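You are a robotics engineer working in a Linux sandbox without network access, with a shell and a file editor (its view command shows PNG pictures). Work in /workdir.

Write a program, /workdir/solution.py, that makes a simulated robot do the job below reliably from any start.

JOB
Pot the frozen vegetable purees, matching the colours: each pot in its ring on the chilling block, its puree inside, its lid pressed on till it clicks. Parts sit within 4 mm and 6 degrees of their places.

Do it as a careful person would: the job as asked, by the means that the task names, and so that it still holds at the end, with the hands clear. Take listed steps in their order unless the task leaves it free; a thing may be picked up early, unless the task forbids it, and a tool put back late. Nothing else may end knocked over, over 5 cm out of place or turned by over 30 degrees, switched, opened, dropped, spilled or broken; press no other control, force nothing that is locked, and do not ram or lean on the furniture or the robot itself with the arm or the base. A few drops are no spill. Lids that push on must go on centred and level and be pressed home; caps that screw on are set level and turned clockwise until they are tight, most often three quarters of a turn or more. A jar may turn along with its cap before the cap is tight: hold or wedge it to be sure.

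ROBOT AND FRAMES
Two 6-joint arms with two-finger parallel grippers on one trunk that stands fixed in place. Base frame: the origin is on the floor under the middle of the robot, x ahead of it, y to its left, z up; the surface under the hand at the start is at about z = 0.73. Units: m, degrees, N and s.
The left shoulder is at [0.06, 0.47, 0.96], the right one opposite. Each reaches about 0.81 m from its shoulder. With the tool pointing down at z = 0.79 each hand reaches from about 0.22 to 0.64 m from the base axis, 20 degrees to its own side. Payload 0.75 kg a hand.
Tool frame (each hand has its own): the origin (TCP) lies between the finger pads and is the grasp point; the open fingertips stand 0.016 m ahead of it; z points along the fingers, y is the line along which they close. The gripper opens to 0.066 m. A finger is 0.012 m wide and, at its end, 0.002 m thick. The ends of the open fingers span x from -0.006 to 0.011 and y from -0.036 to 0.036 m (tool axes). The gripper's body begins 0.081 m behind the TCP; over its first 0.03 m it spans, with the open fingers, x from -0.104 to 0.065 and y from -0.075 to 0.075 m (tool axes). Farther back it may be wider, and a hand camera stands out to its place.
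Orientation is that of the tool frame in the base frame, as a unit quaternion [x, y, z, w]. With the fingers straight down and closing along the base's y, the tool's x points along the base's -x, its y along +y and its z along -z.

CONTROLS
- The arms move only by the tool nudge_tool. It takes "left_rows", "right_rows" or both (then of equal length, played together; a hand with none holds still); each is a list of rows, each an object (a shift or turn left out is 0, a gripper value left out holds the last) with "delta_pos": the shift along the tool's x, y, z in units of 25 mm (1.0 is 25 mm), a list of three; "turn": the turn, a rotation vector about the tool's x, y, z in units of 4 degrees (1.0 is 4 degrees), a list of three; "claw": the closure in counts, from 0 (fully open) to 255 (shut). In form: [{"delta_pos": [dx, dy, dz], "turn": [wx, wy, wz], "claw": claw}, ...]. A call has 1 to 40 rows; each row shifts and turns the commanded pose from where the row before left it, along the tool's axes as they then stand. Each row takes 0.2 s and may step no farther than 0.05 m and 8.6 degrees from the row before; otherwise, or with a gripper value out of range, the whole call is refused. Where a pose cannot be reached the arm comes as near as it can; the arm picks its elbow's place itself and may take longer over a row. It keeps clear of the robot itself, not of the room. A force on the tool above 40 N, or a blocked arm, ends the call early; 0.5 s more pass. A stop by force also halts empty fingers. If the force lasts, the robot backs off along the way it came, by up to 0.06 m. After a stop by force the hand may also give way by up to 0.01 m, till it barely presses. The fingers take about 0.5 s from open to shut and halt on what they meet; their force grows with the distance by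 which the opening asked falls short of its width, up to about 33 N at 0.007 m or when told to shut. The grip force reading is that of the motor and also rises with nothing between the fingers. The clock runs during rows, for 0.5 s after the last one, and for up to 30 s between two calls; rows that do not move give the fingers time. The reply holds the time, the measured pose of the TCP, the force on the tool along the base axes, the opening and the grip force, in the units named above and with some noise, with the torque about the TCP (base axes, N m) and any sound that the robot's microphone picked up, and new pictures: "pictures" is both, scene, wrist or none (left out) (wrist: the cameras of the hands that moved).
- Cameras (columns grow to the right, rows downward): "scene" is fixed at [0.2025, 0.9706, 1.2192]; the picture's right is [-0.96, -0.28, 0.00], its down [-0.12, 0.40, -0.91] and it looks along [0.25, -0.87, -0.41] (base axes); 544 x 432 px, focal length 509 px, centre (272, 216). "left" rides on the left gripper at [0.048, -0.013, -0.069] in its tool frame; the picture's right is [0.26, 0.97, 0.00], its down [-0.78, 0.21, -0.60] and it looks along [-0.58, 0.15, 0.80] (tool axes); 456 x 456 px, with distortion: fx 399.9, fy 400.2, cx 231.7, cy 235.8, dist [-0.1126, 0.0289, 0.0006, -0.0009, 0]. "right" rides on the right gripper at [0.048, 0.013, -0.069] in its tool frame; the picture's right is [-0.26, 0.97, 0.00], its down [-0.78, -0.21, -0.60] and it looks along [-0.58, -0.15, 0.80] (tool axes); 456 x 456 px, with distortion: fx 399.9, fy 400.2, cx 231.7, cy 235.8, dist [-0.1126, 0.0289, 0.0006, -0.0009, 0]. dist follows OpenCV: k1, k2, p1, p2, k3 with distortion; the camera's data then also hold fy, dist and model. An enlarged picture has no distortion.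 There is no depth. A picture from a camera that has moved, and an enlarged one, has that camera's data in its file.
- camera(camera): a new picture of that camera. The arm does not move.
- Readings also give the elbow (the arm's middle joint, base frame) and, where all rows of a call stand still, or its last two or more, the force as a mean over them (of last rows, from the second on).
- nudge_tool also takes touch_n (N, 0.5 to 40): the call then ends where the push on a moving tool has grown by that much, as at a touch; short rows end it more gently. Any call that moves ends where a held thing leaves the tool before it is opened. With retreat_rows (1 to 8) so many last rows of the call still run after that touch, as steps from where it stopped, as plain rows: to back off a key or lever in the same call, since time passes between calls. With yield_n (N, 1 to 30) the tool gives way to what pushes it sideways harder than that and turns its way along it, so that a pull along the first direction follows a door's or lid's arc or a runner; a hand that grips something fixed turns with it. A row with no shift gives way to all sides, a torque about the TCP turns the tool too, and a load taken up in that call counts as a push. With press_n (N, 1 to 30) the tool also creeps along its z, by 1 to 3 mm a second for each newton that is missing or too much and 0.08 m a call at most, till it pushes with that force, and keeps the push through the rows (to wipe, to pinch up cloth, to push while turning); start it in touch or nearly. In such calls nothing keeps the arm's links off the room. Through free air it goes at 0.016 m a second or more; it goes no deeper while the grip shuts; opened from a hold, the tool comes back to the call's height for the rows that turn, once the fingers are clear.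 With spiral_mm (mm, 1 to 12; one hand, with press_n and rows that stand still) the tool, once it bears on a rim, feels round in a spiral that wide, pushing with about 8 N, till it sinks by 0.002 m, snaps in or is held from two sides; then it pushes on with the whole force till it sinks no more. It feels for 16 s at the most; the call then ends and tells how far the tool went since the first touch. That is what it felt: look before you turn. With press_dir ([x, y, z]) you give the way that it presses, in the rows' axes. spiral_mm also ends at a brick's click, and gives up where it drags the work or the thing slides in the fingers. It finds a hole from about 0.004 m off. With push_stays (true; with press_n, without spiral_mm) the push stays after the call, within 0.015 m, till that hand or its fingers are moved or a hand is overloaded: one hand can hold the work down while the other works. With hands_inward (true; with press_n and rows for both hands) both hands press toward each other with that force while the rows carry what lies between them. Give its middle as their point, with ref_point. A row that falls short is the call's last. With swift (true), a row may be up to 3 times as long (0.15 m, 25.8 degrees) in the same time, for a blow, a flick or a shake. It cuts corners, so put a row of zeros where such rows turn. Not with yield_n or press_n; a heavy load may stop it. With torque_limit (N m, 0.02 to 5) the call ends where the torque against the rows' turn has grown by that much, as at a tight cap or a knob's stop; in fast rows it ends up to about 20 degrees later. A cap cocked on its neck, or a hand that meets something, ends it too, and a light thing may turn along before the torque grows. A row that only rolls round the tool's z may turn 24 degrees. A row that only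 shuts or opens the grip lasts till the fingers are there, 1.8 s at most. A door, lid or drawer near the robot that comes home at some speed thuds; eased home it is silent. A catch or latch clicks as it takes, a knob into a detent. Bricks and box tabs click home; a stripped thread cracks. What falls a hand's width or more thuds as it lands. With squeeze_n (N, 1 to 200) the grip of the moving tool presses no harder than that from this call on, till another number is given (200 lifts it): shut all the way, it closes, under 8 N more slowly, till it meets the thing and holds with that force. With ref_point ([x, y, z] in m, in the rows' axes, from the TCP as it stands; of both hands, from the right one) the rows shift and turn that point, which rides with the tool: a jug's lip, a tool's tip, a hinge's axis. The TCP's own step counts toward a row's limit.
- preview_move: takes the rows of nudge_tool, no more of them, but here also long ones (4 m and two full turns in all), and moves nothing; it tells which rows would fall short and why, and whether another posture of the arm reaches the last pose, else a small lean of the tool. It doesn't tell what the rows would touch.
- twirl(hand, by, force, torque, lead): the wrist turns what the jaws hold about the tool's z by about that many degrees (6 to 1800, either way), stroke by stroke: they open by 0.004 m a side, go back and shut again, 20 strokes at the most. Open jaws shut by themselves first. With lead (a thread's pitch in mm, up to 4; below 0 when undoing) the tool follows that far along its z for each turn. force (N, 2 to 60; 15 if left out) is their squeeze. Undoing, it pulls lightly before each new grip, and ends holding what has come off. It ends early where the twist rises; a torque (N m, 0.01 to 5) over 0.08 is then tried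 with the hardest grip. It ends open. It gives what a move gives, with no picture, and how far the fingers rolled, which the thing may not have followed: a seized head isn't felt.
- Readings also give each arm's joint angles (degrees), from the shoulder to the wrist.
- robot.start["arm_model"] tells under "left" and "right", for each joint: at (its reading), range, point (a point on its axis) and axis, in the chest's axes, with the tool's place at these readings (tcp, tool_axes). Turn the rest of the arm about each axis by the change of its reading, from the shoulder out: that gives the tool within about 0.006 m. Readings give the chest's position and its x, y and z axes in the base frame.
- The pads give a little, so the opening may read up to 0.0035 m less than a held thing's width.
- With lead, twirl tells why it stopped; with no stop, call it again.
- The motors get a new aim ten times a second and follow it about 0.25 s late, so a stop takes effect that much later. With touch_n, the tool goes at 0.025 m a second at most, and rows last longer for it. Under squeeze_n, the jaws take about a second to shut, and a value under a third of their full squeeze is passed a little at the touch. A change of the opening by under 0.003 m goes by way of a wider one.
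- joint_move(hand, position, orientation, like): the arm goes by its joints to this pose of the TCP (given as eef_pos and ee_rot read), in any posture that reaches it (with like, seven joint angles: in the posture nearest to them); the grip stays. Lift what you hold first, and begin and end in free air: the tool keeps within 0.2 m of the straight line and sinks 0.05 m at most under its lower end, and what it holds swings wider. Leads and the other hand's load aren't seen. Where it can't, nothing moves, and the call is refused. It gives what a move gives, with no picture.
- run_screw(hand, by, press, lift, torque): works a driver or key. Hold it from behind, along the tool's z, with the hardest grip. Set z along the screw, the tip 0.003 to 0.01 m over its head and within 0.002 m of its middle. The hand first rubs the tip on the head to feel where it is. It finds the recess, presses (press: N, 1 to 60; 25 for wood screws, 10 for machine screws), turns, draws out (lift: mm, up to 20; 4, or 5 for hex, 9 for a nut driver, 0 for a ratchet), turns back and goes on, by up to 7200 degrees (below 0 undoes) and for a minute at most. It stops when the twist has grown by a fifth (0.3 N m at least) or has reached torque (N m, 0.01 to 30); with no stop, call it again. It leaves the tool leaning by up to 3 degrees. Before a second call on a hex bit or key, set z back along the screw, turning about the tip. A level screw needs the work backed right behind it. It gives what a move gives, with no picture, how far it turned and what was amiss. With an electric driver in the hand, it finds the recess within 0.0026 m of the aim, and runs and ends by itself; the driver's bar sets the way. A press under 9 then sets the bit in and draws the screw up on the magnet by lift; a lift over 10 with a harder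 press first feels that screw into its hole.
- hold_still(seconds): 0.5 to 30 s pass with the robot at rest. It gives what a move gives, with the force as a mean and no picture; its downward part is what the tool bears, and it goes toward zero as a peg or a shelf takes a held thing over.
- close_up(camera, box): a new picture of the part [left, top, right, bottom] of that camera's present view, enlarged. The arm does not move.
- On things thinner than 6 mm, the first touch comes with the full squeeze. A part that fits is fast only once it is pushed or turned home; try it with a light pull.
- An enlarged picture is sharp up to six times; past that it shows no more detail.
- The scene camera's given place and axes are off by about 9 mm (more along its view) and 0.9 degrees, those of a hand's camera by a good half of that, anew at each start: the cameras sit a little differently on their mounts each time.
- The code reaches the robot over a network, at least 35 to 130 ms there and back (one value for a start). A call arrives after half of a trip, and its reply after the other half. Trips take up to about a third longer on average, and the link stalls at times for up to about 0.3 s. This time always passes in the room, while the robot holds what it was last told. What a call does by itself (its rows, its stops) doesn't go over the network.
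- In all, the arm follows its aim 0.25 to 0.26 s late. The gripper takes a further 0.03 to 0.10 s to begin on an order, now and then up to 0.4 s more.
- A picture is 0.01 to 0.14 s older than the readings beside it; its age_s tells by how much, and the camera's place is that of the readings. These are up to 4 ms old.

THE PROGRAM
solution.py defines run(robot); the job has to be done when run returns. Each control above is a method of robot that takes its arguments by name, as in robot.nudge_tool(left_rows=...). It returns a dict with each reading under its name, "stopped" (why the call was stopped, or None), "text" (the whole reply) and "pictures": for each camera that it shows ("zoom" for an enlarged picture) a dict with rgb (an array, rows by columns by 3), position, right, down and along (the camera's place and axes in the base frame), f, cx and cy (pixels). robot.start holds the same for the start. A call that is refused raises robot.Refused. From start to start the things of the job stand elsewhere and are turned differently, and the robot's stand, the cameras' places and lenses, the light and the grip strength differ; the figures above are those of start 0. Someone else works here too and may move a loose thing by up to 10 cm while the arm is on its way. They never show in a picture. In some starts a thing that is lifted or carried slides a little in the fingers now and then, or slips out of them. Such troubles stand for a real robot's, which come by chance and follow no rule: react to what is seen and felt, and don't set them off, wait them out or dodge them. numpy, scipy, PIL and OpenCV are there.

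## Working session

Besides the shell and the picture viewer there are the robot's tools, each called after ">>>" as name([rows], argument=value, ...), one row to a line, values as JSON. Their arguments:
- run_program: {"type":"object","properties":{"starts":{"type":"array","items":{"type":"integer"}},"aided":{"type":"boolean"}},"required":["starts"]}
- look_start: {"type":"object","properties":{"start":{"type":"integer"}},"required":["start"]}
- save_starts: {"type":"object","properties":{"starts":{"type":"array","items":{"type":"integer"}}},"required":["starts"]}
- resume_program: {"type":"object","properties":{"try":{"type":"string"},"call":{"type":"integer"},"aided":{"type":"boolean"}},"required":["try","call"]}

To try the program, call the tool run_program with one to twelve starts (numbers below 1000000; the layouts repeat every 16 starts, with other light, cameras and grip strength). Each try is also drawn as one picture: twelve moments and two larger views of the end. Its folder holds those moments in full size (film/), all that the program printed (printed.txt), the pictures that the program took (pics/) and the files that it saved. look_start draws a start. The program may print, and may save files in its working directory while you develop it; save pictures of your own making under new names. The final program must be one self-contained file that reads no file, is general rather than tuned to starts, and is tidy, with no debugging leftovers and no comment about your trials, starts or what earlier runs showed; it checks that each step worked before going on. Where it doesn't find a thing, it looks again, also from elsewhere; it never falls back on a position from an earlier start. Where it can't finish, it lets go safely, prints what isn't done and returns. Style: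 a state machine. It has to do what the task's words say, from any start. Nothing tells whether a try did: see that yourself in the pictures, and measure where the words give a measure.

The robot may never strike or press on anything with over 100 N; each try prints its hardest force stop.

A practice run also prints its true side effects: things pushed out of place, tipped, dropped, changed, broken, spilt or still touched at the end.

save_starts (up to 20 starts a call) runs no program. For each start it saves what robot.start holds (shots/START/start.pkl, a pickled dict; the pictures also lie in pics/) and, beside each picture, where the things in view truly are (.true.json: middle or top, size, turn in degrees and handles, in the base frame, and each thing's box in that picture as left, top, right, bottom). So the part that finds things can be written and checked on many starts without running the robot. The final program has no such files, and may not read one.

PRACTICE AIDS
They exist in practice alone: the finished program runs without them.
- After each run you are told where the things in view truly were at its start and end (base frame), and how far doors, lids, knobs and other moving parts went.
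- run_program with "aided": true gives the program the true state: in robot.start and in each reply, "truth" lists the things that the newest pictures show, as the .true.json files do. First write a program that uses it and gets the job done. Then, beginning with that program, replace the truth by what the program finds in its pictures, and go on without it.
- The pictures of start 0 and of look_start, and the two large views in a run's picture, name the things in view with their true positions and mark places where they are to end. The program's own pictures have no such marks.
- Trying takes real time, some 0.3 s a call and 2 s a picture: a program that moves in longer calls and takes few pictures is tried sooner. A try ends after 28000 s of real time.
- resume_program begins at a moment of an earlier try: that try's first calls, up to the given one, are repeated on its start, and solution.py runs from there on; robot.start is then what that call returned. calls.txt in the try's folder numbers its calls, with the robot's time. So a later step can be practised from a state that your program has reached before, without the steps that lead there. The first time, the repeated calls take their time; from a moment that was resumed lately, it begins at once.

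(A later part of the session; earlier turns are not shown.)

```bash
cd /workdir; cat src/c_scene.py src/d_hand.py
```

```text
# ---------------------------------------------------------------- the parts

@dataclass(eq=False)
class Part:
    shape: Shape
    middle: np.ndarray
    axis: np.ndarray = field(default_factory=UP.copy)
    colour: str = ""

    @property
    def name(self):
        return f"{self.colour} {self.shape.name}"

    @property
    def foot(self):
        return self.middle - self.axis * self.shape.height / 2

    @property
    def top(self):
        return self.middle + self.axis * self.shape.height / 2

    @property
    def bottom(self):
        """z of the middle of its lower end, or of the side that it lies on."""
        return self.middle[2] - self.shape.radius if self.lies else min(self.foot[2], self.top[2])

    @property
    def tilt(self):
        return angle_between(self.axis, UP)

    @property
    def fallen(self):
        """Whether it is on its side or upside down."""
        return self.axis[2] < 0.7

    @property
    def lies(self):
        return abs(self.axis[2]) < 0.7

    @property
    def upward(self):
        """The way from which a hand comes to it."""
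        return UP if self.lies else self.axis * np.sign(self.axis[2])

    @property
    def face(self):
        """The middle of its upper end or, the more it lies on its side, its own middle."""
        return self.middle + self.axis * self.axis[2] * self.shape.height / 2

    def shifted(self, shift):
        return replace(self, middle=self.middle + shift)

    def tipped(self, axis):
        """The part with another axis and its face where it is."""
        return replace(self, axis=axis, middle=self.face - axis * axis[2] * self.shape.height / 2)

    def turned(self, axis):
        """The part with another axis and its foot where it is."""
        return replace(self, axis=axis, middle=self.foot + axis * self.shape.height / 2)

    def settled(self):
        """The part standing level, unless it leans as much as a board's edge would make it."""
        level = UP * np.sign(self.axis[2])
        least = 0.75 * np.arcsin((BOARD_Z - TABLE_Z) / (2 * self.shape.radius))
        return self.tipped(level) if angle_between(self.axis, level) < least else self

    def points(self, local):
        return local @ swing(UP, self.axis).T + self.foot

    def body(self, margin=0.0):
        radius = self.shape.radius + margin
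        return self.points(np.vstack([circle(radius, -margin, 24), circle(radius, self.shape.height + margin, 24)]))

    def moved(self, pose):
        """The part as a frame with this pose carries it."""
        return replace(self, middle=pose[0] + pose[1] @ self.middle, axis=pose[1] @ self.axis)

    def relative_to(self, pose):
        return self.moved((-pose[1].T @ pose[0], pose[1].T))


def joined(pieces):
    return tuple(np.vstack(part) for part in zip(*pieces))


def shape_curves(shape, eye):
    """A shape's outline, its marks and the edges of its cavity, as seen from a place in its own frame."""
    distance, azimuth = np.hypot(eye[0], eye[1]), np.arctan2(eye[1], eye[0])
    corners = np.array([(0.0, 0.0), *shape.profile, (0.0, shape.profile[-1][1])])
    normals = np.diff(corners, axis=0)[:, ::-1] * [1, -1]

    def facing(points, radius):
        """Which of the shape's surfaces face the eye, at the azimuth of each point."""
        out = points[:, :2] @ eye[:2] / radius
        return (out[:, None] - corners[:-1, 0]) * normals[:, 0] + (eye[2] - corners[:-1, 1]) * normals[:, 1] > 0

    def arc(radius, height, keep):
        points, tangents = round_curve(radius, height)
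        kept = keep(points)
        return points[kept], tangents[kept]

    pieces = [arc(radius, height, lambda points: np.diff(facing(points, radius))[:, k])
              for k, (radius, height) in enumerate(shape.profile)]
    (low_radius, low), (high_radius, high) = max(pairwise(shape.profile), key=lambda ends: ends[1][1] - ends[0][1])
    flared = low_radius + (high_radius - low_radius) * (eye[2] - low) / (high - low)  # its side, drawn out to the eye's height
    if distance > flared:
        steepness = distance / np.linalg.norm(eye)
        for sign in (1, -1):
            out = about_z(azimuth + sign * np.arccos(flared / distance))[:, 0]
            pieces.append(polyline([out * low_radius + UP * low, out * high_radius + UP * high], 0.002 / steepness))
    curves = {"outline": joined(pieces)}
    if shape.marks and eye[2] > shape.height + 0.2 * distance:
        curves["mark"] = joined(round_curve(*mark, 0.002 * len(shape.marks)) for mark in shape.marks)
        if shape is PUREE:  # the edge of its top stands out only against its near side
            curves["mark"] = arc(*shape.marks[0], lambda points: points[:, :2] @ eye[:2] > 0.25 * shape.radius * eye[2])
    if shape.cavity:
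        radius, mouth, floor = shape.cavity
        if (eye[2] - mouth) * np.sign(mouth - floor) > 0.2 * distance:
            share = (mouth - floor) / (eye[2] - floor)
            curves["mark"] = round_curve(radius, mouth)
            curves["floor"] = arc(radius, floor, lambda points: np.linalg.norm(
                (points + share * (eye - points))[:, :2], axis=1) < radius - 0.0015)
    return {name: curve for name, curve in curves.items() if len(curve[0]) > 12}


@dataclass
class Sighting:
    part: Part
    fit: Fit
    costs: np.ndarray = None  # how badly each of COLOURS suits it

    @property
    def quality(self):
        """How convincingly the shape shows in the picture, from 0 to 1."""
        support, seen = self.fit.support, self.fit.seen
        return float(np.mean([support[name] for name in support if seen[name] > 0.3] or [0.0])
                     * min(1.0, 0.4 + seen["outline"]))


FINE_REACHES = (0.002, 0.0015, 0.001, 0.001, 0.0007)


def fit_part(view, guess, tilt_spread, reaches=FINE_REACHES):
    """The part near `guess` that best explains a picture."""
    frame = swing(UP, guess.axis)

    def part_at(values):
        return frame @ rotation([values[3], values[4], 0.0]), guess.middle + values[:3]

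    def placement(_, values):
        turn, middle = part_at(values)
        return view.axes.T @ turn, view.axes.T @ (middle - turn[:, 2] * guess.shape.height / 2 - view.eye)

    scale = view.lens.matrix[0, 0] / np.linalg.norm(guess.face - view.eye)
    spread = np.diag(np.array([0.006] * 3 + [tilt_spread] * 2) ** 2)
    fit = fit_edges([view], lambda _, turn, shift: shape_curves(guess.shape, -turn.T @ shift), placement,
                    np.zeros(5), spread, [max(2, round(reach * scale)) for reach in reaches])
    turn, middle = part_at(fit.values)
    return Sighting(replace(guess, middle=middle, axis=turn[:, 2]), fit)


def tint(colours):
    """Hue in degrees and saturation of the more vivid of these pixels; glare and shade count little."""
    chroma = colours.max(1) - colours.min(1)
    vividness = chroma / (colours.max(1) + 25)
    mean = colours[vividness >= np.quantile(vividness, 0.6)].mean(0)
    hue, saturation, _ = cv2.cvtColor(mean.astype(np.float32)[None, None], cv2.COLOR_RGB2HSV)[0, 0]
    return float(hue), float(saturation)


def colour_costs(colours):
    """How badly each of COLOURS suits these pixels."""
    hue, saturation = tint(colours)
    costs = []
    for colour in COLOURS:
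        if colour == "white":
            warmth = 17 < hue < 60
            costs.append((max(saturation - 0.2 * warmth, 0) / 0.12) ** 2)
        else:
            miss = (hue - HUES[colour] + 180) % 360 - 180
            width, least = (30, 0.3) if colour in ("green", "purple") else (9, 0.55)
            costs.append((miss / width) ** 2 + (max(least - saturation, 0) / 0.15) ** 2)
    return np.minimum(costs, 25)


def skin(view, part):
    """Colours of the pixels that show the part's upper end and, if it lies or is a puree, whose top may glare, its side."""
    shape, eye = part.shape, (view.eye - part.foot) @ swing(UP, part.axis)
    radii = shape.radius * np.array([0.8, 0.94] if shape is POT else [0.3, 0.6, 0.8, 0.9])
    end = np.vstack([circle(radius, shape.height * (eye[2] > 0), 36) for radius in radii])
    side = np.vstack([circle(shape.radius, shape.height * share, 36) for share in (0.45, 0.6, 0.75)])
    side = side[side[:, :2] @ eye[:2] > 0.25 * shape.radius * np.linalg.norm(eye)]
    return view.colours(part.points(side if part.lies else np.vstack([end, side]) if shape is PUREE else end))


def has_colour(view, part):
    colours = skin(view, part)
    return len(colours) > 30 and colour_costs(colours)[COLOURS.index(part.colour)] < 6


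class Plan:
    """A picture redrawn as a level plane seen from above, for finding circles and parts."""
    PIXEL = 0.001

    def __init__(self, view, height, middle=None, reach=None):
        if middle is None:
            drop = view.eye[2] - height
            middle, reach = view.eye + view.axes[:, 2] * drop / max(-view.axes[2, 2], 0.5), min(0.04 + 0.75 * drop, 0.3)
        self.eye, self.height, self.corner = view.eye, height, middle[:2] - reach
        count = int(2 * reach / self.PIXEL)
        pixels = view.pixels(self.places(np.moveaxis(np.indices((count, count)), 0, -1)))
        self.shown = cv2.erode(view.shows(pixels).astype(np.float32), np.ones((5, 5)))
        image = cv2.GaussianBlur(sample(view.channels, pixels), (0, 0), 0.8)
        along_x, along_y = (cv2.Sobel(image, cv2.CV_32F, *order, scale=0.125) for order in ((0, 1), (1, 0)))
        weight = self.shown / ((along_x ** 2 + along_y ** 2).sum(2) + (1.5 * view.grain) ** 2)
        self.field = ((along_x + 1j * along_y) ** 2).sum(2) * weight  # each edge's normal, at twice its angle

    def places(self, cells):
        flat = self.corner + cells * self.PIXEL
        return np.concatenate([flat, np.full(flat.shape[:-1] + (1,), self.height)], axis=-1)

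    def cells(self, points):
        rays = points - self.eye
        return (self.eye[:2] + rays[..., :2] * (self.height - self.eye[2]) / rays[..., 2:] - self.corner) / self.PIXEL

    def circles(self, radius, width=0.001):
        """For each cell, how well edges follow a circle around it, from -1 to 1."""
        half = int((radius + 3 * width) / self.PIXEL)
        x, y = (np.indices((2 * half + 1,) * 2) - half) * self.PIXEL
        ring = np.exp(-0.5 * ((np.hypot(x, y) - radius) / width) ** 2).astype(np.float32)
        ring /= ring.sum()
        double = 2 * np.arctan2(y, x)
        match = sum(cv2.filter2D(part, -1, ring * wave(double).astype(np.float32), borderType=cv2.BORDER_CONSTANT)
                    for part, wave in ((self.field.real, np.cos), (self.field.imag, np.sin)))
        return match / np.maximum(cv2.filter2D(self.shown, -1, ring, borderType=cv2.BORDER_CONSTANT), 0.7)

    def peaks(self, score, least, apart):
        """The places where a score is highest, each with that score, best first."""
        crest = cv2.dilate(score, np.ones((2 * int(apart / self.PIXEL) + 1,) * 2))
        cells = np.argwhere((score >= crest) & (score > least))
        return sorted(zip(self.places(cells), score[tuple(cells.T)]), key=lambda peak: -peak[1])

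    def slide(self, part, within):
        """The part slid to where its curves follow edges best, and how many points' worth of them do."""
        frame = swing(UP, part.axis)
        points, tangents = (piece @ frame.T for piece in joined(shape_curves(part.shape, (self.eye - part.foot) @ frame).values()))
        cells = self.cells(part.foot + points)
        along = unit(self.cells(part.foot + points + 1e-5 * tangents) - cells + 1e-12) @ [1, -1j]
        span = int(within / self.PIXEL)
        shifts = np.argwhere(np.hypot(*np.indices((2 * span + 1,) * 2) - span) <= span) - span
        rows, columns = np.clip(cells.round().astype(int) + shifts[:, None], 0, len(self.field) - 1).transpose(2, 0, 1)
        score = -(self.field[rows, columns] @ along ** 2).real - 0.2 * len(points)
        return score.max(), part.shifted(np.r_[shifts[score.argmax()] * self.PIXEL, 0])


def tippings(part):
    """The part leaning in every direction, in steps that move its far end by about 5 mm."""
    fan = [circle(np.sin(tilt), np.cos(tilt), int(2 * np.pi * tilt * part.shape.height / 0.005) + 2)
           for tilt in (11 * DEG, 18 * DEG)]
    return [part.tipped(axis) for axis in np.vstack(fan) @ swing(UP, part.axis).T]


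def clearest(sightings):
    return max(sightings, key=lambda sighting: sighting.fit.evidence)


def find_part(view, guess, within, margin=None, least=0.5, retries=6):
    """The best sighting of a part whose face is within some distance of the guess's, if there is a fair one.

    The part keeps the guess's axis, unless a margin is given and another axis wins by that much evidence.
    """
    plan = Plan(view, guess.face[2], guess.face, within + 2.6 * guess.shape.radius)
    slid = plan.slide(guess, within)[1]
    best = fit_part(view, slid, 0.5 * DEG)
    if best.quality < 0.8:  # it may have caught on a shadow, or on the wrong side of a thin wall
        best = clearest([best, fit_part(view, slid, 0.5 * DEG, (0.005, 0.004, 0.003) + FINE_REACHES),
                         *(fit_part(view, slid.shifted(shift), 0.5 * DEG) for shift in circle(0.0025, count=retries))])
    if margin is not None:
        ranked = sorted((plan.slide(part, within) for part in tippings(guess)), key=lambda item: -item[0])
        tipped = clearest(fit_part(view, part, 6 * DEG) for part in (best.part, ranked[0][1], ranked[1][1]))
        if tipped.fit.evidence > best.fit.evidence + margin:
            best = tipped
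    return best if best.quality > least else None


def circle_support(view, place, radius):
    """The share of its length that shows, of the clearest level circle within 5 mm of a place."""
    plan = Plan(view, place[2], place, radius + 0.017)
    middles = [peak for peak, _ in plan.peaks(plan.circles(radius), 0.3, 0.002) if flat_distance(peak, place) < 0.005]
    fits = [fit_edges([view], lambda *_: {"circle": round_curve(radius, 0.0)},
                      lambda _, values: (view.axes.T, view.axes.T @ (values - view.eye)),
                      middle, np.eye(3) * 0.002 ** 2, (4, 3, 2, 2)) for middle in middles]
    note("  disc", [round(float(fit.support["circle"]), 2) for fit in fits])
    return max((fit.support["circle"] for fit in fits), default=0.0)


def spot_parts(view, ground_z, possible):
    """Everything in a picture that looks like a part standing or leaning at a `possible` place."""
    plan = Plan(view, ground_z + 0.03)
    scales = {shape: (view.eye[2] - plan.height) / (view.eye[2] - ground_z - shape.height) for shape in SHAPES}
    faces = [peak for shape in SHAPES for peak in plan.peaks(plan.circles(shape.radius * scales[shape], 0.0012), 0.65, 0.015)]
    sightings = []
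    for place, _ in sorted(faces, key=lambda peak: -peak[1]):
        guesses = [Part(shape, view.eye + (place - view.eye) / scales[shape] - UP * shape.height / 2, up * UP)
                   for shape, up in ((POT, 1), (POT, -1), (PUREE, 1), (LID, 1), (LID, -1))]
        if not possible(guesses[0].middle) or any(flat_distance(s.part.middle, guesses[1].middle) < 0.03 for s in sightings):
< truncated lines 309-335 >
...t.bottom - ground_z) < 0.02 and has_colour(view, s.part)]
    return sightings


def one_each(sightings):
    """Merges the sightings of each thing into the one that shows best, with the colour that all speak for."""
    groups = []
    for sighting in sorted(sightings, key=lambda s: -s.fit.evidence):
        group = next((g for g in groups if flat_distance(g[0].part.middle, sighting.part.middle) < 0.035), None)
        if group:
            group.append(sighting)
        else:
            groups.append([sighting])
    return [replace(group[0], costs=np.mean([s.costs for s in group if s.part.shape is group[0].part.shape], axis=0))
            for group in groups]


# ---------------------------------------------------------------- the block

def on_block(block, points):
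    return points @ about_z(block[2]).T + [block[0], block[1], BLOCK_Z]


def spot_block(view):
    """A rough (x, y, yaw) of the block in this picture, and how well its six rings show."""
    plan = Plan(view, BLOCK_Z)
    rings = cv2.dilate(plan.circles(RING_OUTER, 0.0015) + plan.circles(RING_INNER, 0.0015), np.ones((5, 5)))[::2, ::2]
    padded, count = np.pad(rings, 50), len(rings)
    best = (-np.inf, None)
    for yaw in np.arange(0, 180, 1.5) * DEG:
        cells = 50 + np.round(RING_CENTRES @ about_z(yaw).T / (2 * plan.PIXEL)).astype(int)
        total = sum(padded[i:i + count, j:j + count] for i, j, _ in cells) / 12
        if total.max() > best[0]:
            best = total.max(), np.r_[plan.places(2 * np.array(np.unravel_index(total.argmax(), total.shape)))[:2], yaw]
    return best[1], best[0]


def fit_block(view, expected, spread, reaches, start=None):
    """Fits the error of the hand's reading and the block's place, as Calibration orders them."""
    rings = [(points + centre, tangents) for centre in RING_CENTRES
             for points, tangents in (round_curve(RING_OUTER, 0.0, 0.0055), round_curve(RING_INNER, 0.0, 0.0055))]
    curves = {"rings": joined(rings)}

    def placement(_, values):
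        position, tool = view.reading[0] + values[:3], rotation(values[3:6]) @ view.reading[1]
        eye, axes = position + tool @ view.mount[0], tool @ view.mount[1]
        return axes.T @ about_z(values[8]), axes.T @ (on_block(values[6:], np.zeros(3)) - eye)

    return fit_edges([view], lambda *_: curves, placement, expected, spread, reaches, start)


# ---------------------------------------------------------------- one arm

class Trouble(Exception):
    """A step did not work out; the job looks at the scene again before it goes on."""


def reading_of(reply, side):
    return np.array(reply[f"{side}_eef_pos"], float), Rotation.from_quat(reply[f"{side}_ee_rot"]).as_matrix()


def camera_pose(picture):
    axes = np.column_stack([picture["right"], picture["down"], picture["along"]])
    return np.array(picture["position"], float), Rotation.from_matrix(axes).as_matrix()


def claw_for(opening):
    return int(np.clip(round(255 * (1 - opening / FULL_OPENING)), 0, 255))


class Hand:
    """One arm with its gripper and camera. Poses going in and out are true poses.

    Friction lets each joint rest anywhere in a band around its command. The hand keeps track of the
    command and of both ends of each band, and leads every joint by the end it is moving toward.
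    """
    ROW_SHIFT, ROW_TURN = 0.045, 8.0 * DEG
    LEARNING = np.array([0.2, 0.6, 0.4, 0.0, 0.0, 0.0])
    SHOULDER_STOP = 69.8 * DEG
    DRAW_IN = np.array([0.0, -1.0, 2.1, 0.0, -1.1, 0.0])  # eases the shoulder off its stop, keeping the hand's height
    TAKE_UP = np.array([0.6, 0.35, 0.0, 0.15, 0.15, 0.0]) * DEG  # the most friction that one inch takes up
    COMPLIANCE = np.array([0.3, 0.3, 0.33, 0.5, 0.35, 0.5])  # degrees a joint gives for each N m
    STUCK_BELOW = np.array([0.025, 0.025, 0.04, 0.2, 0.1, 0.3]) * DEG

    def __init__(self, robot, side, calibration):
        self.robot, self.side, self.calibration = robot, side, calibration
        self.outward = 1.0 if side == "left" else -1.0
        self.reply = robot.start
        picture = robot.start["pictures"][side]
        self.lens = Lens(picture)
        (position, tool), (eye, axes) = self.reading, camera_pose(picture)
        self.mount = self.given_mount = tool.T @ (eye - position), tool.T @ axes
        self.command = self.reading
        self.adrift = False   # the command is known only roughly, as after a stop
        self.band_shift = np.zeros((2, 6))
        self.clicked = False  # heard during its moves in the present step

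    @property
    def reading(self):
        return reading_of(self.reply, self.side)

    @property
    def pose(self):
        return self.calibration.true_pose(self.side, self.reading)

    @property
    def joints(self):
        return inverse(self.side, self.reading)

    @property
    def opening(self):
        return float(self.reply[f"{self.side}_opening"])

    def joints_for(self, pose, rounds=3):
        return inverse(self.side, self.calibration.reading_for(self.side, pose, rounds))

    def miss(self, pose, point=FINGER_CORNER):
        """How far a point that rides with the tool is from where this pose would put it."""
        position, tool = self.pose
        return position + tool @ point - pose[0] - pose[1] @ point

    def band(self, q):
        """Joint angle minus command, for joints that are rising (first row) and falling (second row)."""
        reach = flat_distance(forward(self.side, q)[0], SHOULDERS[self.side])
        return np.array([[-0.28, 0.9 * reach, 0.0, -0.25, -0.1, -0.4],
                         [0.28, 3.3 * reach, 1.1, 0.25, 0.3, 0.4]]) * DEG + self.band_shift

    def picture(self):
        """A new picture, with the hand's reading and opening."""
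        return self.robot.camera(camera=self.side)["pictures"][self.side]["rgb"], self.reading, self.opening

    def view(self, picture):
        rgb, reading, opening = picture
        return View(rgb, self.lens, self.mount, self.side, reading, self.calibration.true_pose(self.side, reading), opening)

    def look(self):
        return self.view(self.picture())

    def nudge(self, rows, **options):
        self.reply = self.robot.nudge_tool(**{f"{self.side}_rows": rows}, **options)
        self.clicked |= "snap" in str(self.reply.get("heard"))
        if self.reply["stopped"]:
            self.command, self.adrift = self.reading, True
            raise Trouble(self.reply["stopped"])

    def send(self, rows):
        for first in range(0, len(rows), 40):
            self.nudge(rows[first:first + 40])

    def rows_through(self, commands):
        rows = []
        for q in commands:
            position, tool = forward(self.side, q)
            shift, turn = position - self.command[0], rotation_vector(self.command[1].T @ tool)
            count = int(max(np.linalg.norm(shift) / self.ROW_SHIFT, np.linalg.norm(turn) / self.ROW_TURN)) + 1
            for k in range(count):
                axes = self.command[1] @ rotation(turn * k / count)
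                rows.append({"delta_pos": (axes.T @ shift / count / 0.025).tolist(),
                             "turn": (turn / count / (4 * DEG)).tolist()})
            self.command = position, tool
        return rows

    def follow(self, path, opening=None, learn=True):
        """Takes the joints through a list of angles, leading each by its friction."""
        reached, command = self.joints, inverse(self.side, self.command)
        heading, run = np.zeros(6), np.zeros(6)
        commands = []
        for q in path:
            q = q + max(q[1] - self.SHOULDER_STOP, 0) * self.DRAW_IN
            moves = np.abs(q - reached) > self.STUCK_BELOW
            now = np.where(moves, np.sign(q - reached), heading)
            run = np.where(now == heading, run, 0) + moves * np.abs(q - reached)
            heading, reached = now, np.where(moves, q, reached)
            rising, falling = self.band(q)
            command = np.where(moves, q - np.where(heading > 0, rising, falling), command)
            commands.append(command)
        rows = self.rows_through(commands) + [{}]
        if opening is not None:
            rows[0]["claw"] = claw_for(opening)
        self.send(rows)
        if learn:
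            q = self.joints
            lag, band = q - command, self.band(q)
            for end, direction in enumerate((1, -1)):
                slid = (heading == direction) & (run > 0.5 * DEG)
                self.band_shift[end] += self.LEARNING * slid * np.clip(lag - band[end], -DEG, DEG)

    def swing_path(self, goal, bow):
        """Joint angles that swing the hand about the shoulder, drawn in by `bow` on the way and never dipping."""
        def spread_out(q):
            _, points, (tcp, _) = chain(self.side, q)
            wrist = points[3] - SHOULDERS[self.side]
            return np.array([q[0], np.hypot(wrist[0], wrist[1]), wrist[2], q[3], q[1] + q[2] + q[4], q[5], tcp[2]])

        def gather(t):
            waist, out, up, roll, pitch, turn, tcp_z = a + (b - a) * t
            out = max(out - 2 * bow * np.sqrt(max(t * (1 - t), 0)), min(out, 0.2))
            for _ in range(2):
                shoulder, elbow = arm_angles(out, up)
                q = np.array([waist, shoulder, elbow, roll, max(pitch - shoulder - elbow, least_pitch), turn])
                up += tcp_z - forward(self.side, q)[0][2]
            return q

        a, b, least_pitch = spread_out(self.joints), spread_out(goal), min(self.joints[4], goal[4])
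        count = int(np.max(np.abs(b - a) / [3.5 * DEG, 0.03, 0.03, 6 * DEG, 5 * DEG, 6 * DEG, 0.03]) + bow / 0.02) + 3
        return [gather(t) for t in eased(count)]

    def travel(self, pose, opening=None):
        """A long move through free air that keeps the arm and its load off the instruction card and the wall."""
        def room(q):
            pose = forward(self.side, q)
            hull = hull_at(pose)
            return min(card_distance(hull).min(), card_distance(pose[0]) - 0.035, wall_distance(hull).min() + 0.015,
                       wall_distance(elbow_at(self.side, q)) - ELBOW_ROOM + 0.03)

        if self.adrift:
            self.jump(raised(self.pose, 0.01))
        goal = self.joints_for(pose)
        enough = min(0.03, room(self.joints), room(goal)) - 0.003
        paths = [self.swing_path(goal, bow) for bow in (0.0, 0.03, 0.06, 0.09, 0.12)]
        self.follow(max(paths, key=lambda path: min(enough, *map(room, path))), opening)
        if np.linalg.norm(self.miss(pose)) > 0.03:
            raise Trouble("the arm fell short")

    def glide(self, pose, step=0.015, opening=None, learn=True):
        """A straight move, by about `step` a row."""
        start, end = self.reading, self.calibration.reading_for(self.side, pose)
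        shift, turn = end[0] - start[0], rotation_vector(end[1] @ start[1].T)
        count = int(max(np.linalg.norm(shift) / step, np.linalg.norm(turn) / (4 * DEG))) + 2
        path = [inverse(self.side, (start[0] + t * shift, rotation(t * turn) @ start[1])) for t in eased(count)]
        self.follow(path, opening, learn)

    def inch(self, miss):
        """Takes back a small miss with the joints that unsettle the arm least; it can sink, but not rise."""
        q, command = self.joints, inverse(self.side, self.command)
        sinks = miss[2] > 0.002
        share = np.array([1.0, sinks, 0.0, 0.5, 1.5, 0.0])
        turn = -0.8 * share * (np.linalg.pinv(jacobian(self.side, q)[:2 + sinks] * share, 0.03) @ miss[:2 + sinks])
        way, size = np.sign(turn) * (np.abs(turn) > self.STUCK_BELOW / 2), np.abs(turn)
        wanted = way * (q + turn - np.where(way > 0, *self.band(q)) - command)
        self.send(self.rows_through([command + way * np.clip(wanted, 0.6 * size, size + self.TAKE_UP)]) + [{}])

    def line_up(self, pose, tolerance, point=FINGER_CORNER, leeway=0.0035):
        """Brings a point that rides with the tool over its place, and within `leeway` of its height."""
        for step in range(20):
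            miss = self.miss(pose, point)
            if np.linalg.norm(miss[:2]) < tolerance * (1 + max(step - 7, 0) / 12) and abs(miss[2]) < leeway:
                note("  steps", step)
                return
            if miss[2] < -leeway or miss[2] > 0.012 or np.linalg.norm(miss[:2]) > 0.006 or step % 8 == 7:
                self.glide(raised(pose, leeway), 0.012)
            else:
                self.inch(miss)
        raise Trouble("the hand would not line up")

    def lower(self, pose, point=FINGER_CORNER, tries=4, step=0.014):
        """Goes gently down to a pose that something may keep it from; returns how far above it the hand stays."""
        if self.miss(pose, point)[2] > 0.016:
            self.glide(raised(pose, 0.002), 0.008, learn=False)
        for _ in range(tries):
            miss = self.miss(pose, point)
            if miss[2] < 0.0025 and np.linalg.norm(miss[:2]) < 0.0035:
                break
            self.inch(np.r_[miss[:2], min(miss[2], step)])
        return self.miss(pose, point)[2]

    def push(self, forces):
        """Presses down with one force after another until something clicks, and backs off.

        The soft arm would slide along what it presses, so it goes in and out along the line on which it gives.
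        """
        levers = jacobian(self.side, self.joints)[:3]
        back = unit(levers @ (self.COMPLIANCE * levers[2])) @ self.pose[1]
        for force in forces:
            if not self.clicked:
                self.nudge([{}] * 15, press_n=force, press_dir=(-back).tolist())
                note("pushed", force, self.clicked, self.reply[f"{self.side}_force"], self.joints / DEG)
        self.nudge([{"delta_pos": (0.35 * back).tolist()}] * 8)
        self.command, self.adrift = self.reading, True

    def ease_off(self):
        """Stops leaning on whatever the hand touches."""
        q = self.joints
        self.send(self.rows_through([q - self.band(q).mean(axis=0)]) + [{}])

    def jump(self, pose):
        """A move by the robot's own joint motion, after which the command is known exactly."""
        reading = self.calibration.reading_for(self.side, pose)
        q = inverse(self.side, reading) / DEG
        like = [-self.outward * q[0], q[1], 0.0, q[2], -self.outward * q[3], q[4], -self.outward * q[5]]
        self.reply = self.robot.joint_move(hand=self.side, position=reading[0].tolist(), like=[float(a) for a in like],
                                           orientation=Rotation.from_matrix(reading[1]).as_quat().tolist())
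        self.command, self.adrift = reading, False
        self.band_shift[:] = 0

    def set_fingers(self, opening):
        self.send([{"claw": claw_for(opening)}, {}])

    def grips(self, shape):
        return abs(self.opening - (2 * shape.radius - 0.0015)) < 0.005


def eased(count):
    """Shares of a move done after each of `count` rows, with a gentle start and end."""
    t = np.arange(1, count + 1) / count
    return t - 0.7 * np.sin(2 * np.pi * t) / (2 * np.pi)
```

```bash
cd /workdir; sed -n 300,340p src/c_scene.py; cat src/e_bench.py src/f_plan.py
```

```text
    """Everything in a picture that looks like a part standing or leaning at a `possible` place."""
    plan = Plan(view, ground_z + 0.03)
    scales = {shape: (view.eye[2] - plan.height) / (view.eye[2] - ground_z - shape.height) for shape in SHAPES}
    faces = [peak for shape in SHAPES for peak in plan.peaks(plan.circles(shape.radius * scales[shape], 0.0012), 0.65, 0.015)]
    sightings = []
    for place, _ in sorted(faces, key=lambda peak: -peak[1]):
        guesses = [Part(shape, view.eye + (place - view.eye) / scales[shape] - UP * shape.height / 2, up * UP)
                   for shape, up in ((POT, 1), (POT, -1), (PUREE, 1), (LID, 1), (LID, -1))]
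        if not possible(guesses[0].middle) or any(flat_distance(s.part.middle, guesses[1].middle) < 0.03 for s in sightings):
            continue
        found = [find_part(view, guess, 0.011, margin=3, least=0.55, retries=0) for guess in guesses]
        found = [s for s in found if s and s.fit.evidence > 24 and -0.022 < s.part.bottom - ground_z < 0.018]
        for sighting in found:
            colours = skin(view, sighting.part)
            if len(colours) > 30:
                sightings.append(replace(sighting, costs=colour_costs(colours)))
    return sightings


def spot_fallen(view, shape, colour, ground_z, possible):
    """Sightings of a part of this shape and colour, in any attitude, on ground of about this height."""
    plan = Plan(view, ground_z + 0.025)
    sightings = []
    for place, _ in plan.peaks(plan.circles(1.1 * shape.radius, 0.004), 0.06, 0.012):
        colours = view.colours(place + circle(0.008))
        if not possible(place) or len(colours) < 30 or colour_costs(colours)[COLOURS.index(colour)] > 8:
            continue
        guesses = []
        for axis in np.vstack([UP, -UP, circle(1.0, count=36)[:18]]):
            part = Part(shape, place, axis, colour)
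            part = part.shifted(UP * (ground_z - part.bottom))
            slide = (part.face[2] - view.eye[2]) / (place[2] - view.eye[2])
            guesses.append(part.shifted(view.eye + (place - view.eye) * slide - part.face))
        ranked = sorted((plan.slide(guess, 0.012) for guess in guesses[2:]), key=lambda item: -item[0])
        found = [find_part(view, guess, 0.012, margin=0, least=0.7, retries=0) for guess in (*guesses[:2], ranked[0][1], ranked[1][1])]
        sightings += [s for s in found if s and s.fit.evidence > 24 and abs(s.part.bottom - ground_z) < 0.02 and has_colour(view, s.part)]
    return sightings


def one_each(sightings):
    """Merges the sightings of each thing into the one that shows best, with the colour that all speak for."""


# ---------------------------------------------------------------- what is known of the table

def name_of(shape, colour):
    return f"{colour} {shape.name}"


class Bench:
    """The block with its coloured rings, the parts seated on it, and the loose parts."""

    def __init__(self, calibration):
        self.calibration = calibration
        self.rings = {}      # colour: centre in the block's axes
        self.seated = {}     # name: part in the block's axes
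        self.loose = {}      # name: part
        self.last_seen = {}  # name: place

    @property
    def block_pose(self):
        x, y, yaw = self.calibration.block
        return np.array([x, y, 0.0]), about_z(yaw)

    def block_distance(self, points):
        position, axes = self.block_pose
        return box_distance((points - position) @ axes, 0.0, BLOCK_HALF)

    def parts(self):
        return [*self.loose.values(), *(part.moved(self.block_pose) for part in self.seated.values())]

    def goal(self, shape, colour, foot_z):
        """A part over its ring or, if that holds its pot already, over the pot."""
        pot = self.seated.get(name_of(POT, colour))
        x, y, _ = pot.middle if pot else self.rings[colour]
        z = foot_z + (np.clip(pot.foot[2] - POT.seat_z, -0.002, 0.002) if pot else 0.0)
        return Part(shape, np.array([x, y, z + shape.height / 2]), colour=colour).moved(self.block_pose)

    def off_centre(self, part):
        """How far, in a level plane, a part is from the middle of its ring."""
        return (part.middle - on_block(self.calibration.block, self.rings[part.colour])) * [1, 1, 0]

    def note(self, part):
        self.loose[part.name] = part.settled()
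        self.last_seen[part.name] = part.middle

    def seat(self, part):
        self.loose.pop(part.name, None)
        self.seated[part.name] = part.relative_to(self.block_pose)
        self.last_seen[part.name] = part.middle

    def track_block(self, view, start=None, least=0.6):
        """Refines the calibration by the rings in a picture. False if they are not where they should be."""
        bare = view.without(part.body(0.002) for part in self.parts())
        expected, spread = self.calibration.expect(view.side, view.reading)
        if start is None:
            fit = fit_block(bare, expected, spread, (8, 5, 3, 2, 2))
        else:
            fit = fit_block(bare, expected, spread, (12, 10, 8, 5, 3, 2, 2), np.r_[expected[:6], start])
        if fit.seen["rings"] < 0.06:
            return start is None
        surprise = (fit.values - expected) @ np.linalg.solve(spread, fit.values - expected)
        note("  block", fit.seen["rings"], fit.support["rings"], surprise, (fit.values - expected)[6:] * 1000)
        if fit.support["rings"] < least or surprise > 150:
            return False
        self.calibration.absorb(view.side, view.reading, fit.values, fit.spread)
        view.set_pose(self.calibration.true_pose(view.side, view.reading))
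        return True

    def find_block(self, view, anew, least=0.6):
        """Looks for the block anywhere in a picture. False if it does not show well."""
        guess, score = spot_block(view)
        if score < least:
            return False
        yaw = self.calibration.block[2]
        guess[2] = yaw + (guess[2] - yaw + np.pi / 2) % np.pi - np.pi / 2
        known = self.calibration.state.copy(), self.calibration.spread.copy()
        if anew:
            self.calibration.release_block(guess)
        found = self.track_block(view, guess, 0.75 if anew else 0.6)
        if not found:
            self.calibration.state, self.calibration.spread = known
        return found

    def read_rings(self, views):
        band = circle((RING_OUTER + RING_INNER) / 2)
        costs = []
        for centre in RING_CENTRES:
            samples = [view.colours(on_block(self.calibration.block, centre + band)) for view in views]
            costs.append(np.mean([colour_costs(colours) for colours in samples if len(colours) > 20], axis=0))
        self.rings = {COLOURS[colour]: RING_CENTRES[ring] for ring, colour in zip(*linear_sum_assignment(costs))}

    def on_table(self, place):
        return self.block_distance(place) > 0 and card_distance(np.r_[place[:2], TABLE_Z]) > -0.01

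    def update(self, views):
        """Notes the loose parts that these pictures show, and returns their names."""
        things = one_each([s for view in views for s in spot_parts(view, (TABLE_Z + BOARD_Z) / 2, self.on_table)])
        seen = []
        for shape in SHAPES:
            mine = [s for s in things if s.part.shape is shape]
            colours = [colour for colour in COLOURS if name_of(shape, colour) not in self.seated]
            costs = np.array([[self.doubt(s, colour) for colour in colours] for s in mine]).reshape(len(mine), len(colours))
            for row, column in zip(*linear_sum_assignment(np.minimum(costs, 12))):
                if costs[row, column] < 12:
                    part = replace(mine[row].part, colour=colours[column])
                    self.note(part)
                    seen.append(part.name)
        return seen

    def refind(self, view, guess, within):
        """Notes a loose part afresh if it shows near the guess, in its colour."""
        sighting = find_part(view, guess, within, margin=3, least=0.62)
        if sighting is None or not has_colour(view, sighting.part):
            return False
        self.note(sighting.part)
        return True

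    def doubt(self, sighting, colour):
        """How much speaks against a sighting being the part of this colour."""
        known = self.loose.get(name_of(sighting.part.shape, colour))
        elsewhere = known is not None and flat_distance(known.middle, sighting.part.middle) > 0.025
        return sighting.costs[COLOURS.index(colour)] + (8 + 8 * elsewhere) * max(0.9 - sighting.quality, 0) + 6 * elsewhere

    def measure_pot(self, view, colour):
        """Notes afresh where an open pot stands in its ring. False if it does not show there."""
        known = self.goal(POT, colour, POT.seat_z)
        sighting = find_part(view, replace(known, shape=FILLED_POT), 0.005, least=0.7)
        if sighting is not None:
            note("  pot", (sighting.part.middle - known.middle) * 1000, sighting.quality)
            self.seat(replace(sighting.part, shape=POT))
        return sighting is not None

    def confirm(self, view, shape, colour):
        """The part as a slanting view shows it in its seat, or None if it does not sit there."""
        is_open = shape is not POT and self.measure_pot(view, colour)
        seat = self.goal(shape, colour, shape.seat_z)
        if is_open or shape is PUREE:
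            return seat if is_open and shape is PUREE and circle_support(view, seat.top, PUREE.marks[0][0]) > 0.68 else None
        sighting = find_part(view, seat, 0.008, margin=8)
        if sighting is None:
            return None
        part = sighting.part
        note("confirm", part.name, (part.middle - seat.middle) * 1000, part.tilt / DEG, sighting.quality)
        if part.tilt > 6 * DEG or abs(part.middle[2] - seat.middle[2]) > 0.005:
            return None
        if shape is LID:  # its height is better known than measured
            ray = part.top - view.eye
            part = part.shifted(ray * (CLOSED_Z - part.top[2]) / ray[2])
        note("  off", self.off_centre(part) * 1000)
        return part if np.linalg.norm(self.off_centre(part)) < 0.004 else None


# ---------------------------------------------------------------- choosing poses

LEANS = np.r_[10:38:4, 38:52:2] * DEG
TURNS = np.outer((1, -1), np.r_[4:20:4, 22:180:10]).ravel() * DEG  # of a hand's heading from its arm's


def headings(hand, place):
    return bearing(hand.side, place) + TURNS


def hold_at(part, lean, height):
    """A part in the axes of a tool that leans so and has the corner of its fingertips at a height on the part."""
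    tool = leaning(0.0, lean)
    return replace(part, middle=FINGER_CORNER + tool.T @ [0.0015, 0, part.shape.height / 2 - height], axis=tool.T @ UP)


def hand_pose(hold, part, heading):
    """The pose of a hand with this heading at which what it holds coincides with `part`."""
    level = leaning(heading, 0.0)
    tool = swing(UP, part.axis) @ swing(level @ hold.axis, UP) @ level
    return part.middle - tool @ hold.middle, tool


def strain(q):
    """How awkward a posture is: near 0 if it is comfortable, infinite if the arm cannot take it."""
    waist, shoulder, elbow, roll, pitch, turn = np.abs(q[0]) / DEG, *(q[1:3] / DEG), *(np.abs(q[3:]) / DEG)
    if not (waist < 110 and -60 < shoulder < 70.8 and 26 < elbow < 165 and roll < 160 and 9 < pitch < 115 and turn < 168):
        return np.inf
    excess = np.array([(shoulder - 63) / 4, (55 - elbow) / 15, (elbow - 140) / 20, (28 - pitch) / 10,
                       (roll - 80) / 50, (turn - 155) / 12])
    return float(np.sum(np.maximum(excess, 0) ** 2))


@dataclass
class Move:
    """One hand's carrying of a part to its seat or, for want of reach, to a spot on the table."""
    cost: float
    hand: Hand = None
    hold: Part = None
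    heading: float = 0.0
    goal: Part = None
    to_seat: bool = True


class Planner:
    """Rates the hands' poses by posture and by the room around them, apart from the named parts.

    Poses like the shunned ones, at which something has gone wrong, cost extra.
    """

    def __init__(self, bench, ignoring=(), shunned=()):
        self.bench, self.shunned = bench, shunned
        self.others = [part for part in bench.parts() if part.name not in ignoring]
        self.columns = np.array([[*part.middle[:2], part.shape.radius + 0.004 + np.sin(part.tilt) * part.shape.height / 2,
                                  max(part.body()[:, 2].max(), ground_under(part.middle) + part.shape.height)]
                                 for part in self.others]).reshape(-1, 4)
        self.tables = {}

    def crowding(self, pose):
        points, room = hull_at(pose), HAND_HULL[:, 3]
        x, y, z = points.T
        at_x, at_y, radius, top = self.columns.T[:, :, None]
        gaps = np.vstack([z - TABLE_Z, card_distance(points), wall_distance(points), np.maximum(x - PLATFORM_X, z - PLATFORM_Z),
                          np.maximum(self.bench.block_distance(points) - 0.002, z - BLOCK_Z),
                          np.maximum(np.hypot(x - at_x, y - at_y) - radius, z - top)])
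        boards = np.array([np.maximum(box_distance(points, *board) - 0.004, z - BOARD_Z) for board in BOARDS])
        slack, board_slack = (((g - room) / (0.001 + 0.5 * room)).min(axis=1) for g in (gaps, boards))
        return np.inf if slack.min() < -1 else 3 * (np.exp(-slack).sum() + np.exp(-np.maximum(board_slack, -0.7)).sum())

    def height_error(self, part):
        """How much higher a loose part must truly stand than it was measured, to rest on the table or a board."""
        if self.bench.block_distance(part.middle) < part.shape.radius:
            return 0.0
        lowest = part.body()[:, 2].min()
        return (BOARD_Z if part.tilt < 1e-3 and lowest > (TABLE_Z + BOARD_Z) / 2 else TABLE_Z) - lowest

    def rate(self, hand, pose, height_error=0.0):
        """The cost of a pose, and its joint angles."""
        q = inverse(hand.side, pose)
        if q[2] < ELBOW_BEND + 1e-3 or wall_distance(elbow_at(hand.side, q)) < ELBOW_ROOM:
            return np.inf, q
        cost = self.crowding(raised(pose, height_error))
        if cost < np.inf:
            q = hand.joints_for(pose, rounds=1)
            cost += sum(2.0 for position, tool in self.shunned
                        if np.linalg.norm(position - pose[0]) < 0.08 and np.trace(tool.T @ pose[1]) > 2.85)
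        return cost + strain(q), q

    def easiest(self, hand, poses, near):
        """Of some poses, each with a cost of its own, the best for an arm that comes from joint angles `near`."""
        rated = [(self.rate(hand, pose), own, k) for k, (pose, own) in enumerate(poses)]
        return min((cost + own + 0.5 * np.abs(q - near).sum(), k) for (cost, q), own, k in rated)

    def easiest_pose(self, hand, poses, near):
        cost, k = self.easiest(hand, poses, near)
        return cost, poses[k][0]

    def best_heading(self, hand, hold, part):
        options = headings(hand, part.middle)
        cost, k = self.easiest(hand, [(hand_pose(hold, part, heading), 0.0) for heading in options], hand.joints)
        return cost, options[k]

    def viewpoint(self, hand, target, eye_z, near=None, laden=False):
        """Cost and pose of a look at a place, past what the hand holds, slanting enough to show how a part leans."""
        poses = []
        for lean, heading in product((42, 34, 26), headings(hand, target)):
            tool = leaning(heading, lean * DEG)
            ray = tool @ hand.mount[1] @ ([0.33 * hand.outward, -0.38, 1.0] if laden else [0.0, -0.2, 1.0])
            poses.append(((target + ray * (eye_z - target[2]) / ray[2] - tool @ hand.mount[0], tool), (42 - lean) / 6))
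        return self.easiest_pose(hand, poses, hand.joints if near is None else near)

    def pressing(self, hand, lid):
        """Cost and pose of the fingertips on the middle of a lid."""
        poses = [(hand_pose(hold_at(lid, lean, LID.height), lid, heading), ((lean - 26 * DEG) / (14 * DEG)) ** 2)
                 for lean, heading in product(LEANS[::2], headings(hand, lid.middle))]
        return self.easiest_pose(hand, poses, hand.joints)

    def table(self, hand, part):
        """Cost and last joint angle of holding a part where it is, by lean and heading."""
        if (hand, part) not in self.tables:
            dip = LID_DIP if part.shape is LID and self.bench.block_distance(part.middle) < 0 else 0.0
            holds, error = [hold_at(part, lean + dip, part.shape.grip_height) for lean in LEANS], self.height_error(part)
            rated = [[self.rate(hand, hand_pose(hold, part, heading), error) for heading in headings(hand, part.middle)]
                     for hold in holds]
            self.tables[hand, part] = np.array([[(cost, q[5]) for cost, q in row] for row in rated]).transpose(2, 0, 1)
        return self.tables[hand, part]

    def leg(self, hand, part, goal):
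        """The best way for one hand to carry a part to a goal."""
        (pick, pick_turn), (place, place_turn) = self.table(hand, part), self.table(hand, goal)
        pick = pick + 0.3 * (pick_turn * hand.outward > 0) + 0.5 * ((LEANS[:, None] - 26 * DEG) / (14 * DEG)) ** 2
        total = pick[:, :, None] + place[:, None, :] + 0.08 * (pick_turn[:, :, None] - place_turn[:, None, :]) ** 2
        lean, heading, _ = np.unravel_index(total.argmin(), total.shape)
        return Move(total.min(), hand, hold_at(part, LEANS[lean], part.shape.grip_height), headings(hand, part.middle)[heading], goal)

    def free_spots(self, part):
        """The part as it would stand at the roomiest flat places between the arms."""
        spots = []
        for x, y in product(np.arange(0.27, 0.66, 0.015), np.arange(-0.30, 0.301, 0.015)):
            place = np.array([x, y, TABLE_Z])
            to_boards = min(box_distance(place, *board) for board in BOARDS)
            to_parts = min((flat_distance(place, other.middle) - other.shape.radius for other in self.others), default=1.0)
            room = min(abs(to_boards) - 0.004, self.bench.block_distance(place), card_distance(place), to_parts - 0.005)
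            if room > part.shape.radius + 0.016:
                place[2] = ground_under(place) + part.shape.height / 2
                spots.append((min(room, 0.075) - 0.1 * abs(y) - 0.03 * x, replace(part, middle=place, axis=UP)))
        chosen = []
        for _, spot in sorted(spots, key=lambda item: -item[0]):
            if len(chosen) < 10 and all(flat_distance(spot.middle, other.middle) > 0.055 for other in chosen):
                chosen.append(spot)
        return chosen

    def sketch(self, hands, part, seat):
        """A first idea of which hand takes a part, and how."""
        direct = min((self.leg(hand, part, seat) for hand in hands), key=lambda move: move.cost)
        return direct if direct.cost < 6 else min((self.leg(hand, part, part) for hand in hands), key=lambda move: move.cost)

    def plan(self, hand, hands, part, seat):
        """The first move, by one hand, of the best way to seat a part; its cost is infinite if there is none."""
        best = self.leg(hand, part, seat)
        to_beat = best.cost
        for spot in self.free_spots(part) if to_beat > 6 else ():
            first = self.leg(hand, part, spot)
            if 4 + first.cost < to_beat:
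                total = 4 + first.cost + min(self.leg(second, spot, seat).cost for second in hands)
                if total < to_beat:
                    best, to_beat = replace(first, to_seat=False), total
        return best

    def spot_for(self, hand, hold, hands, seat):
        """Where a hand can best set down what it holds, for a new grasp; None if it reaches no free spot."""
        best, to_beat = None, np.inf
        for spot in self.free_spots(hold):
            cost = self.best_heading(hand, hold, spot)[0]
            if cost < to_beat:
                cost += min(100, *(self.leg(second, spot, seat).cost for second in hands))
                if cost < to_beat:
                    best, to_beat = spot, cost
        return best
```

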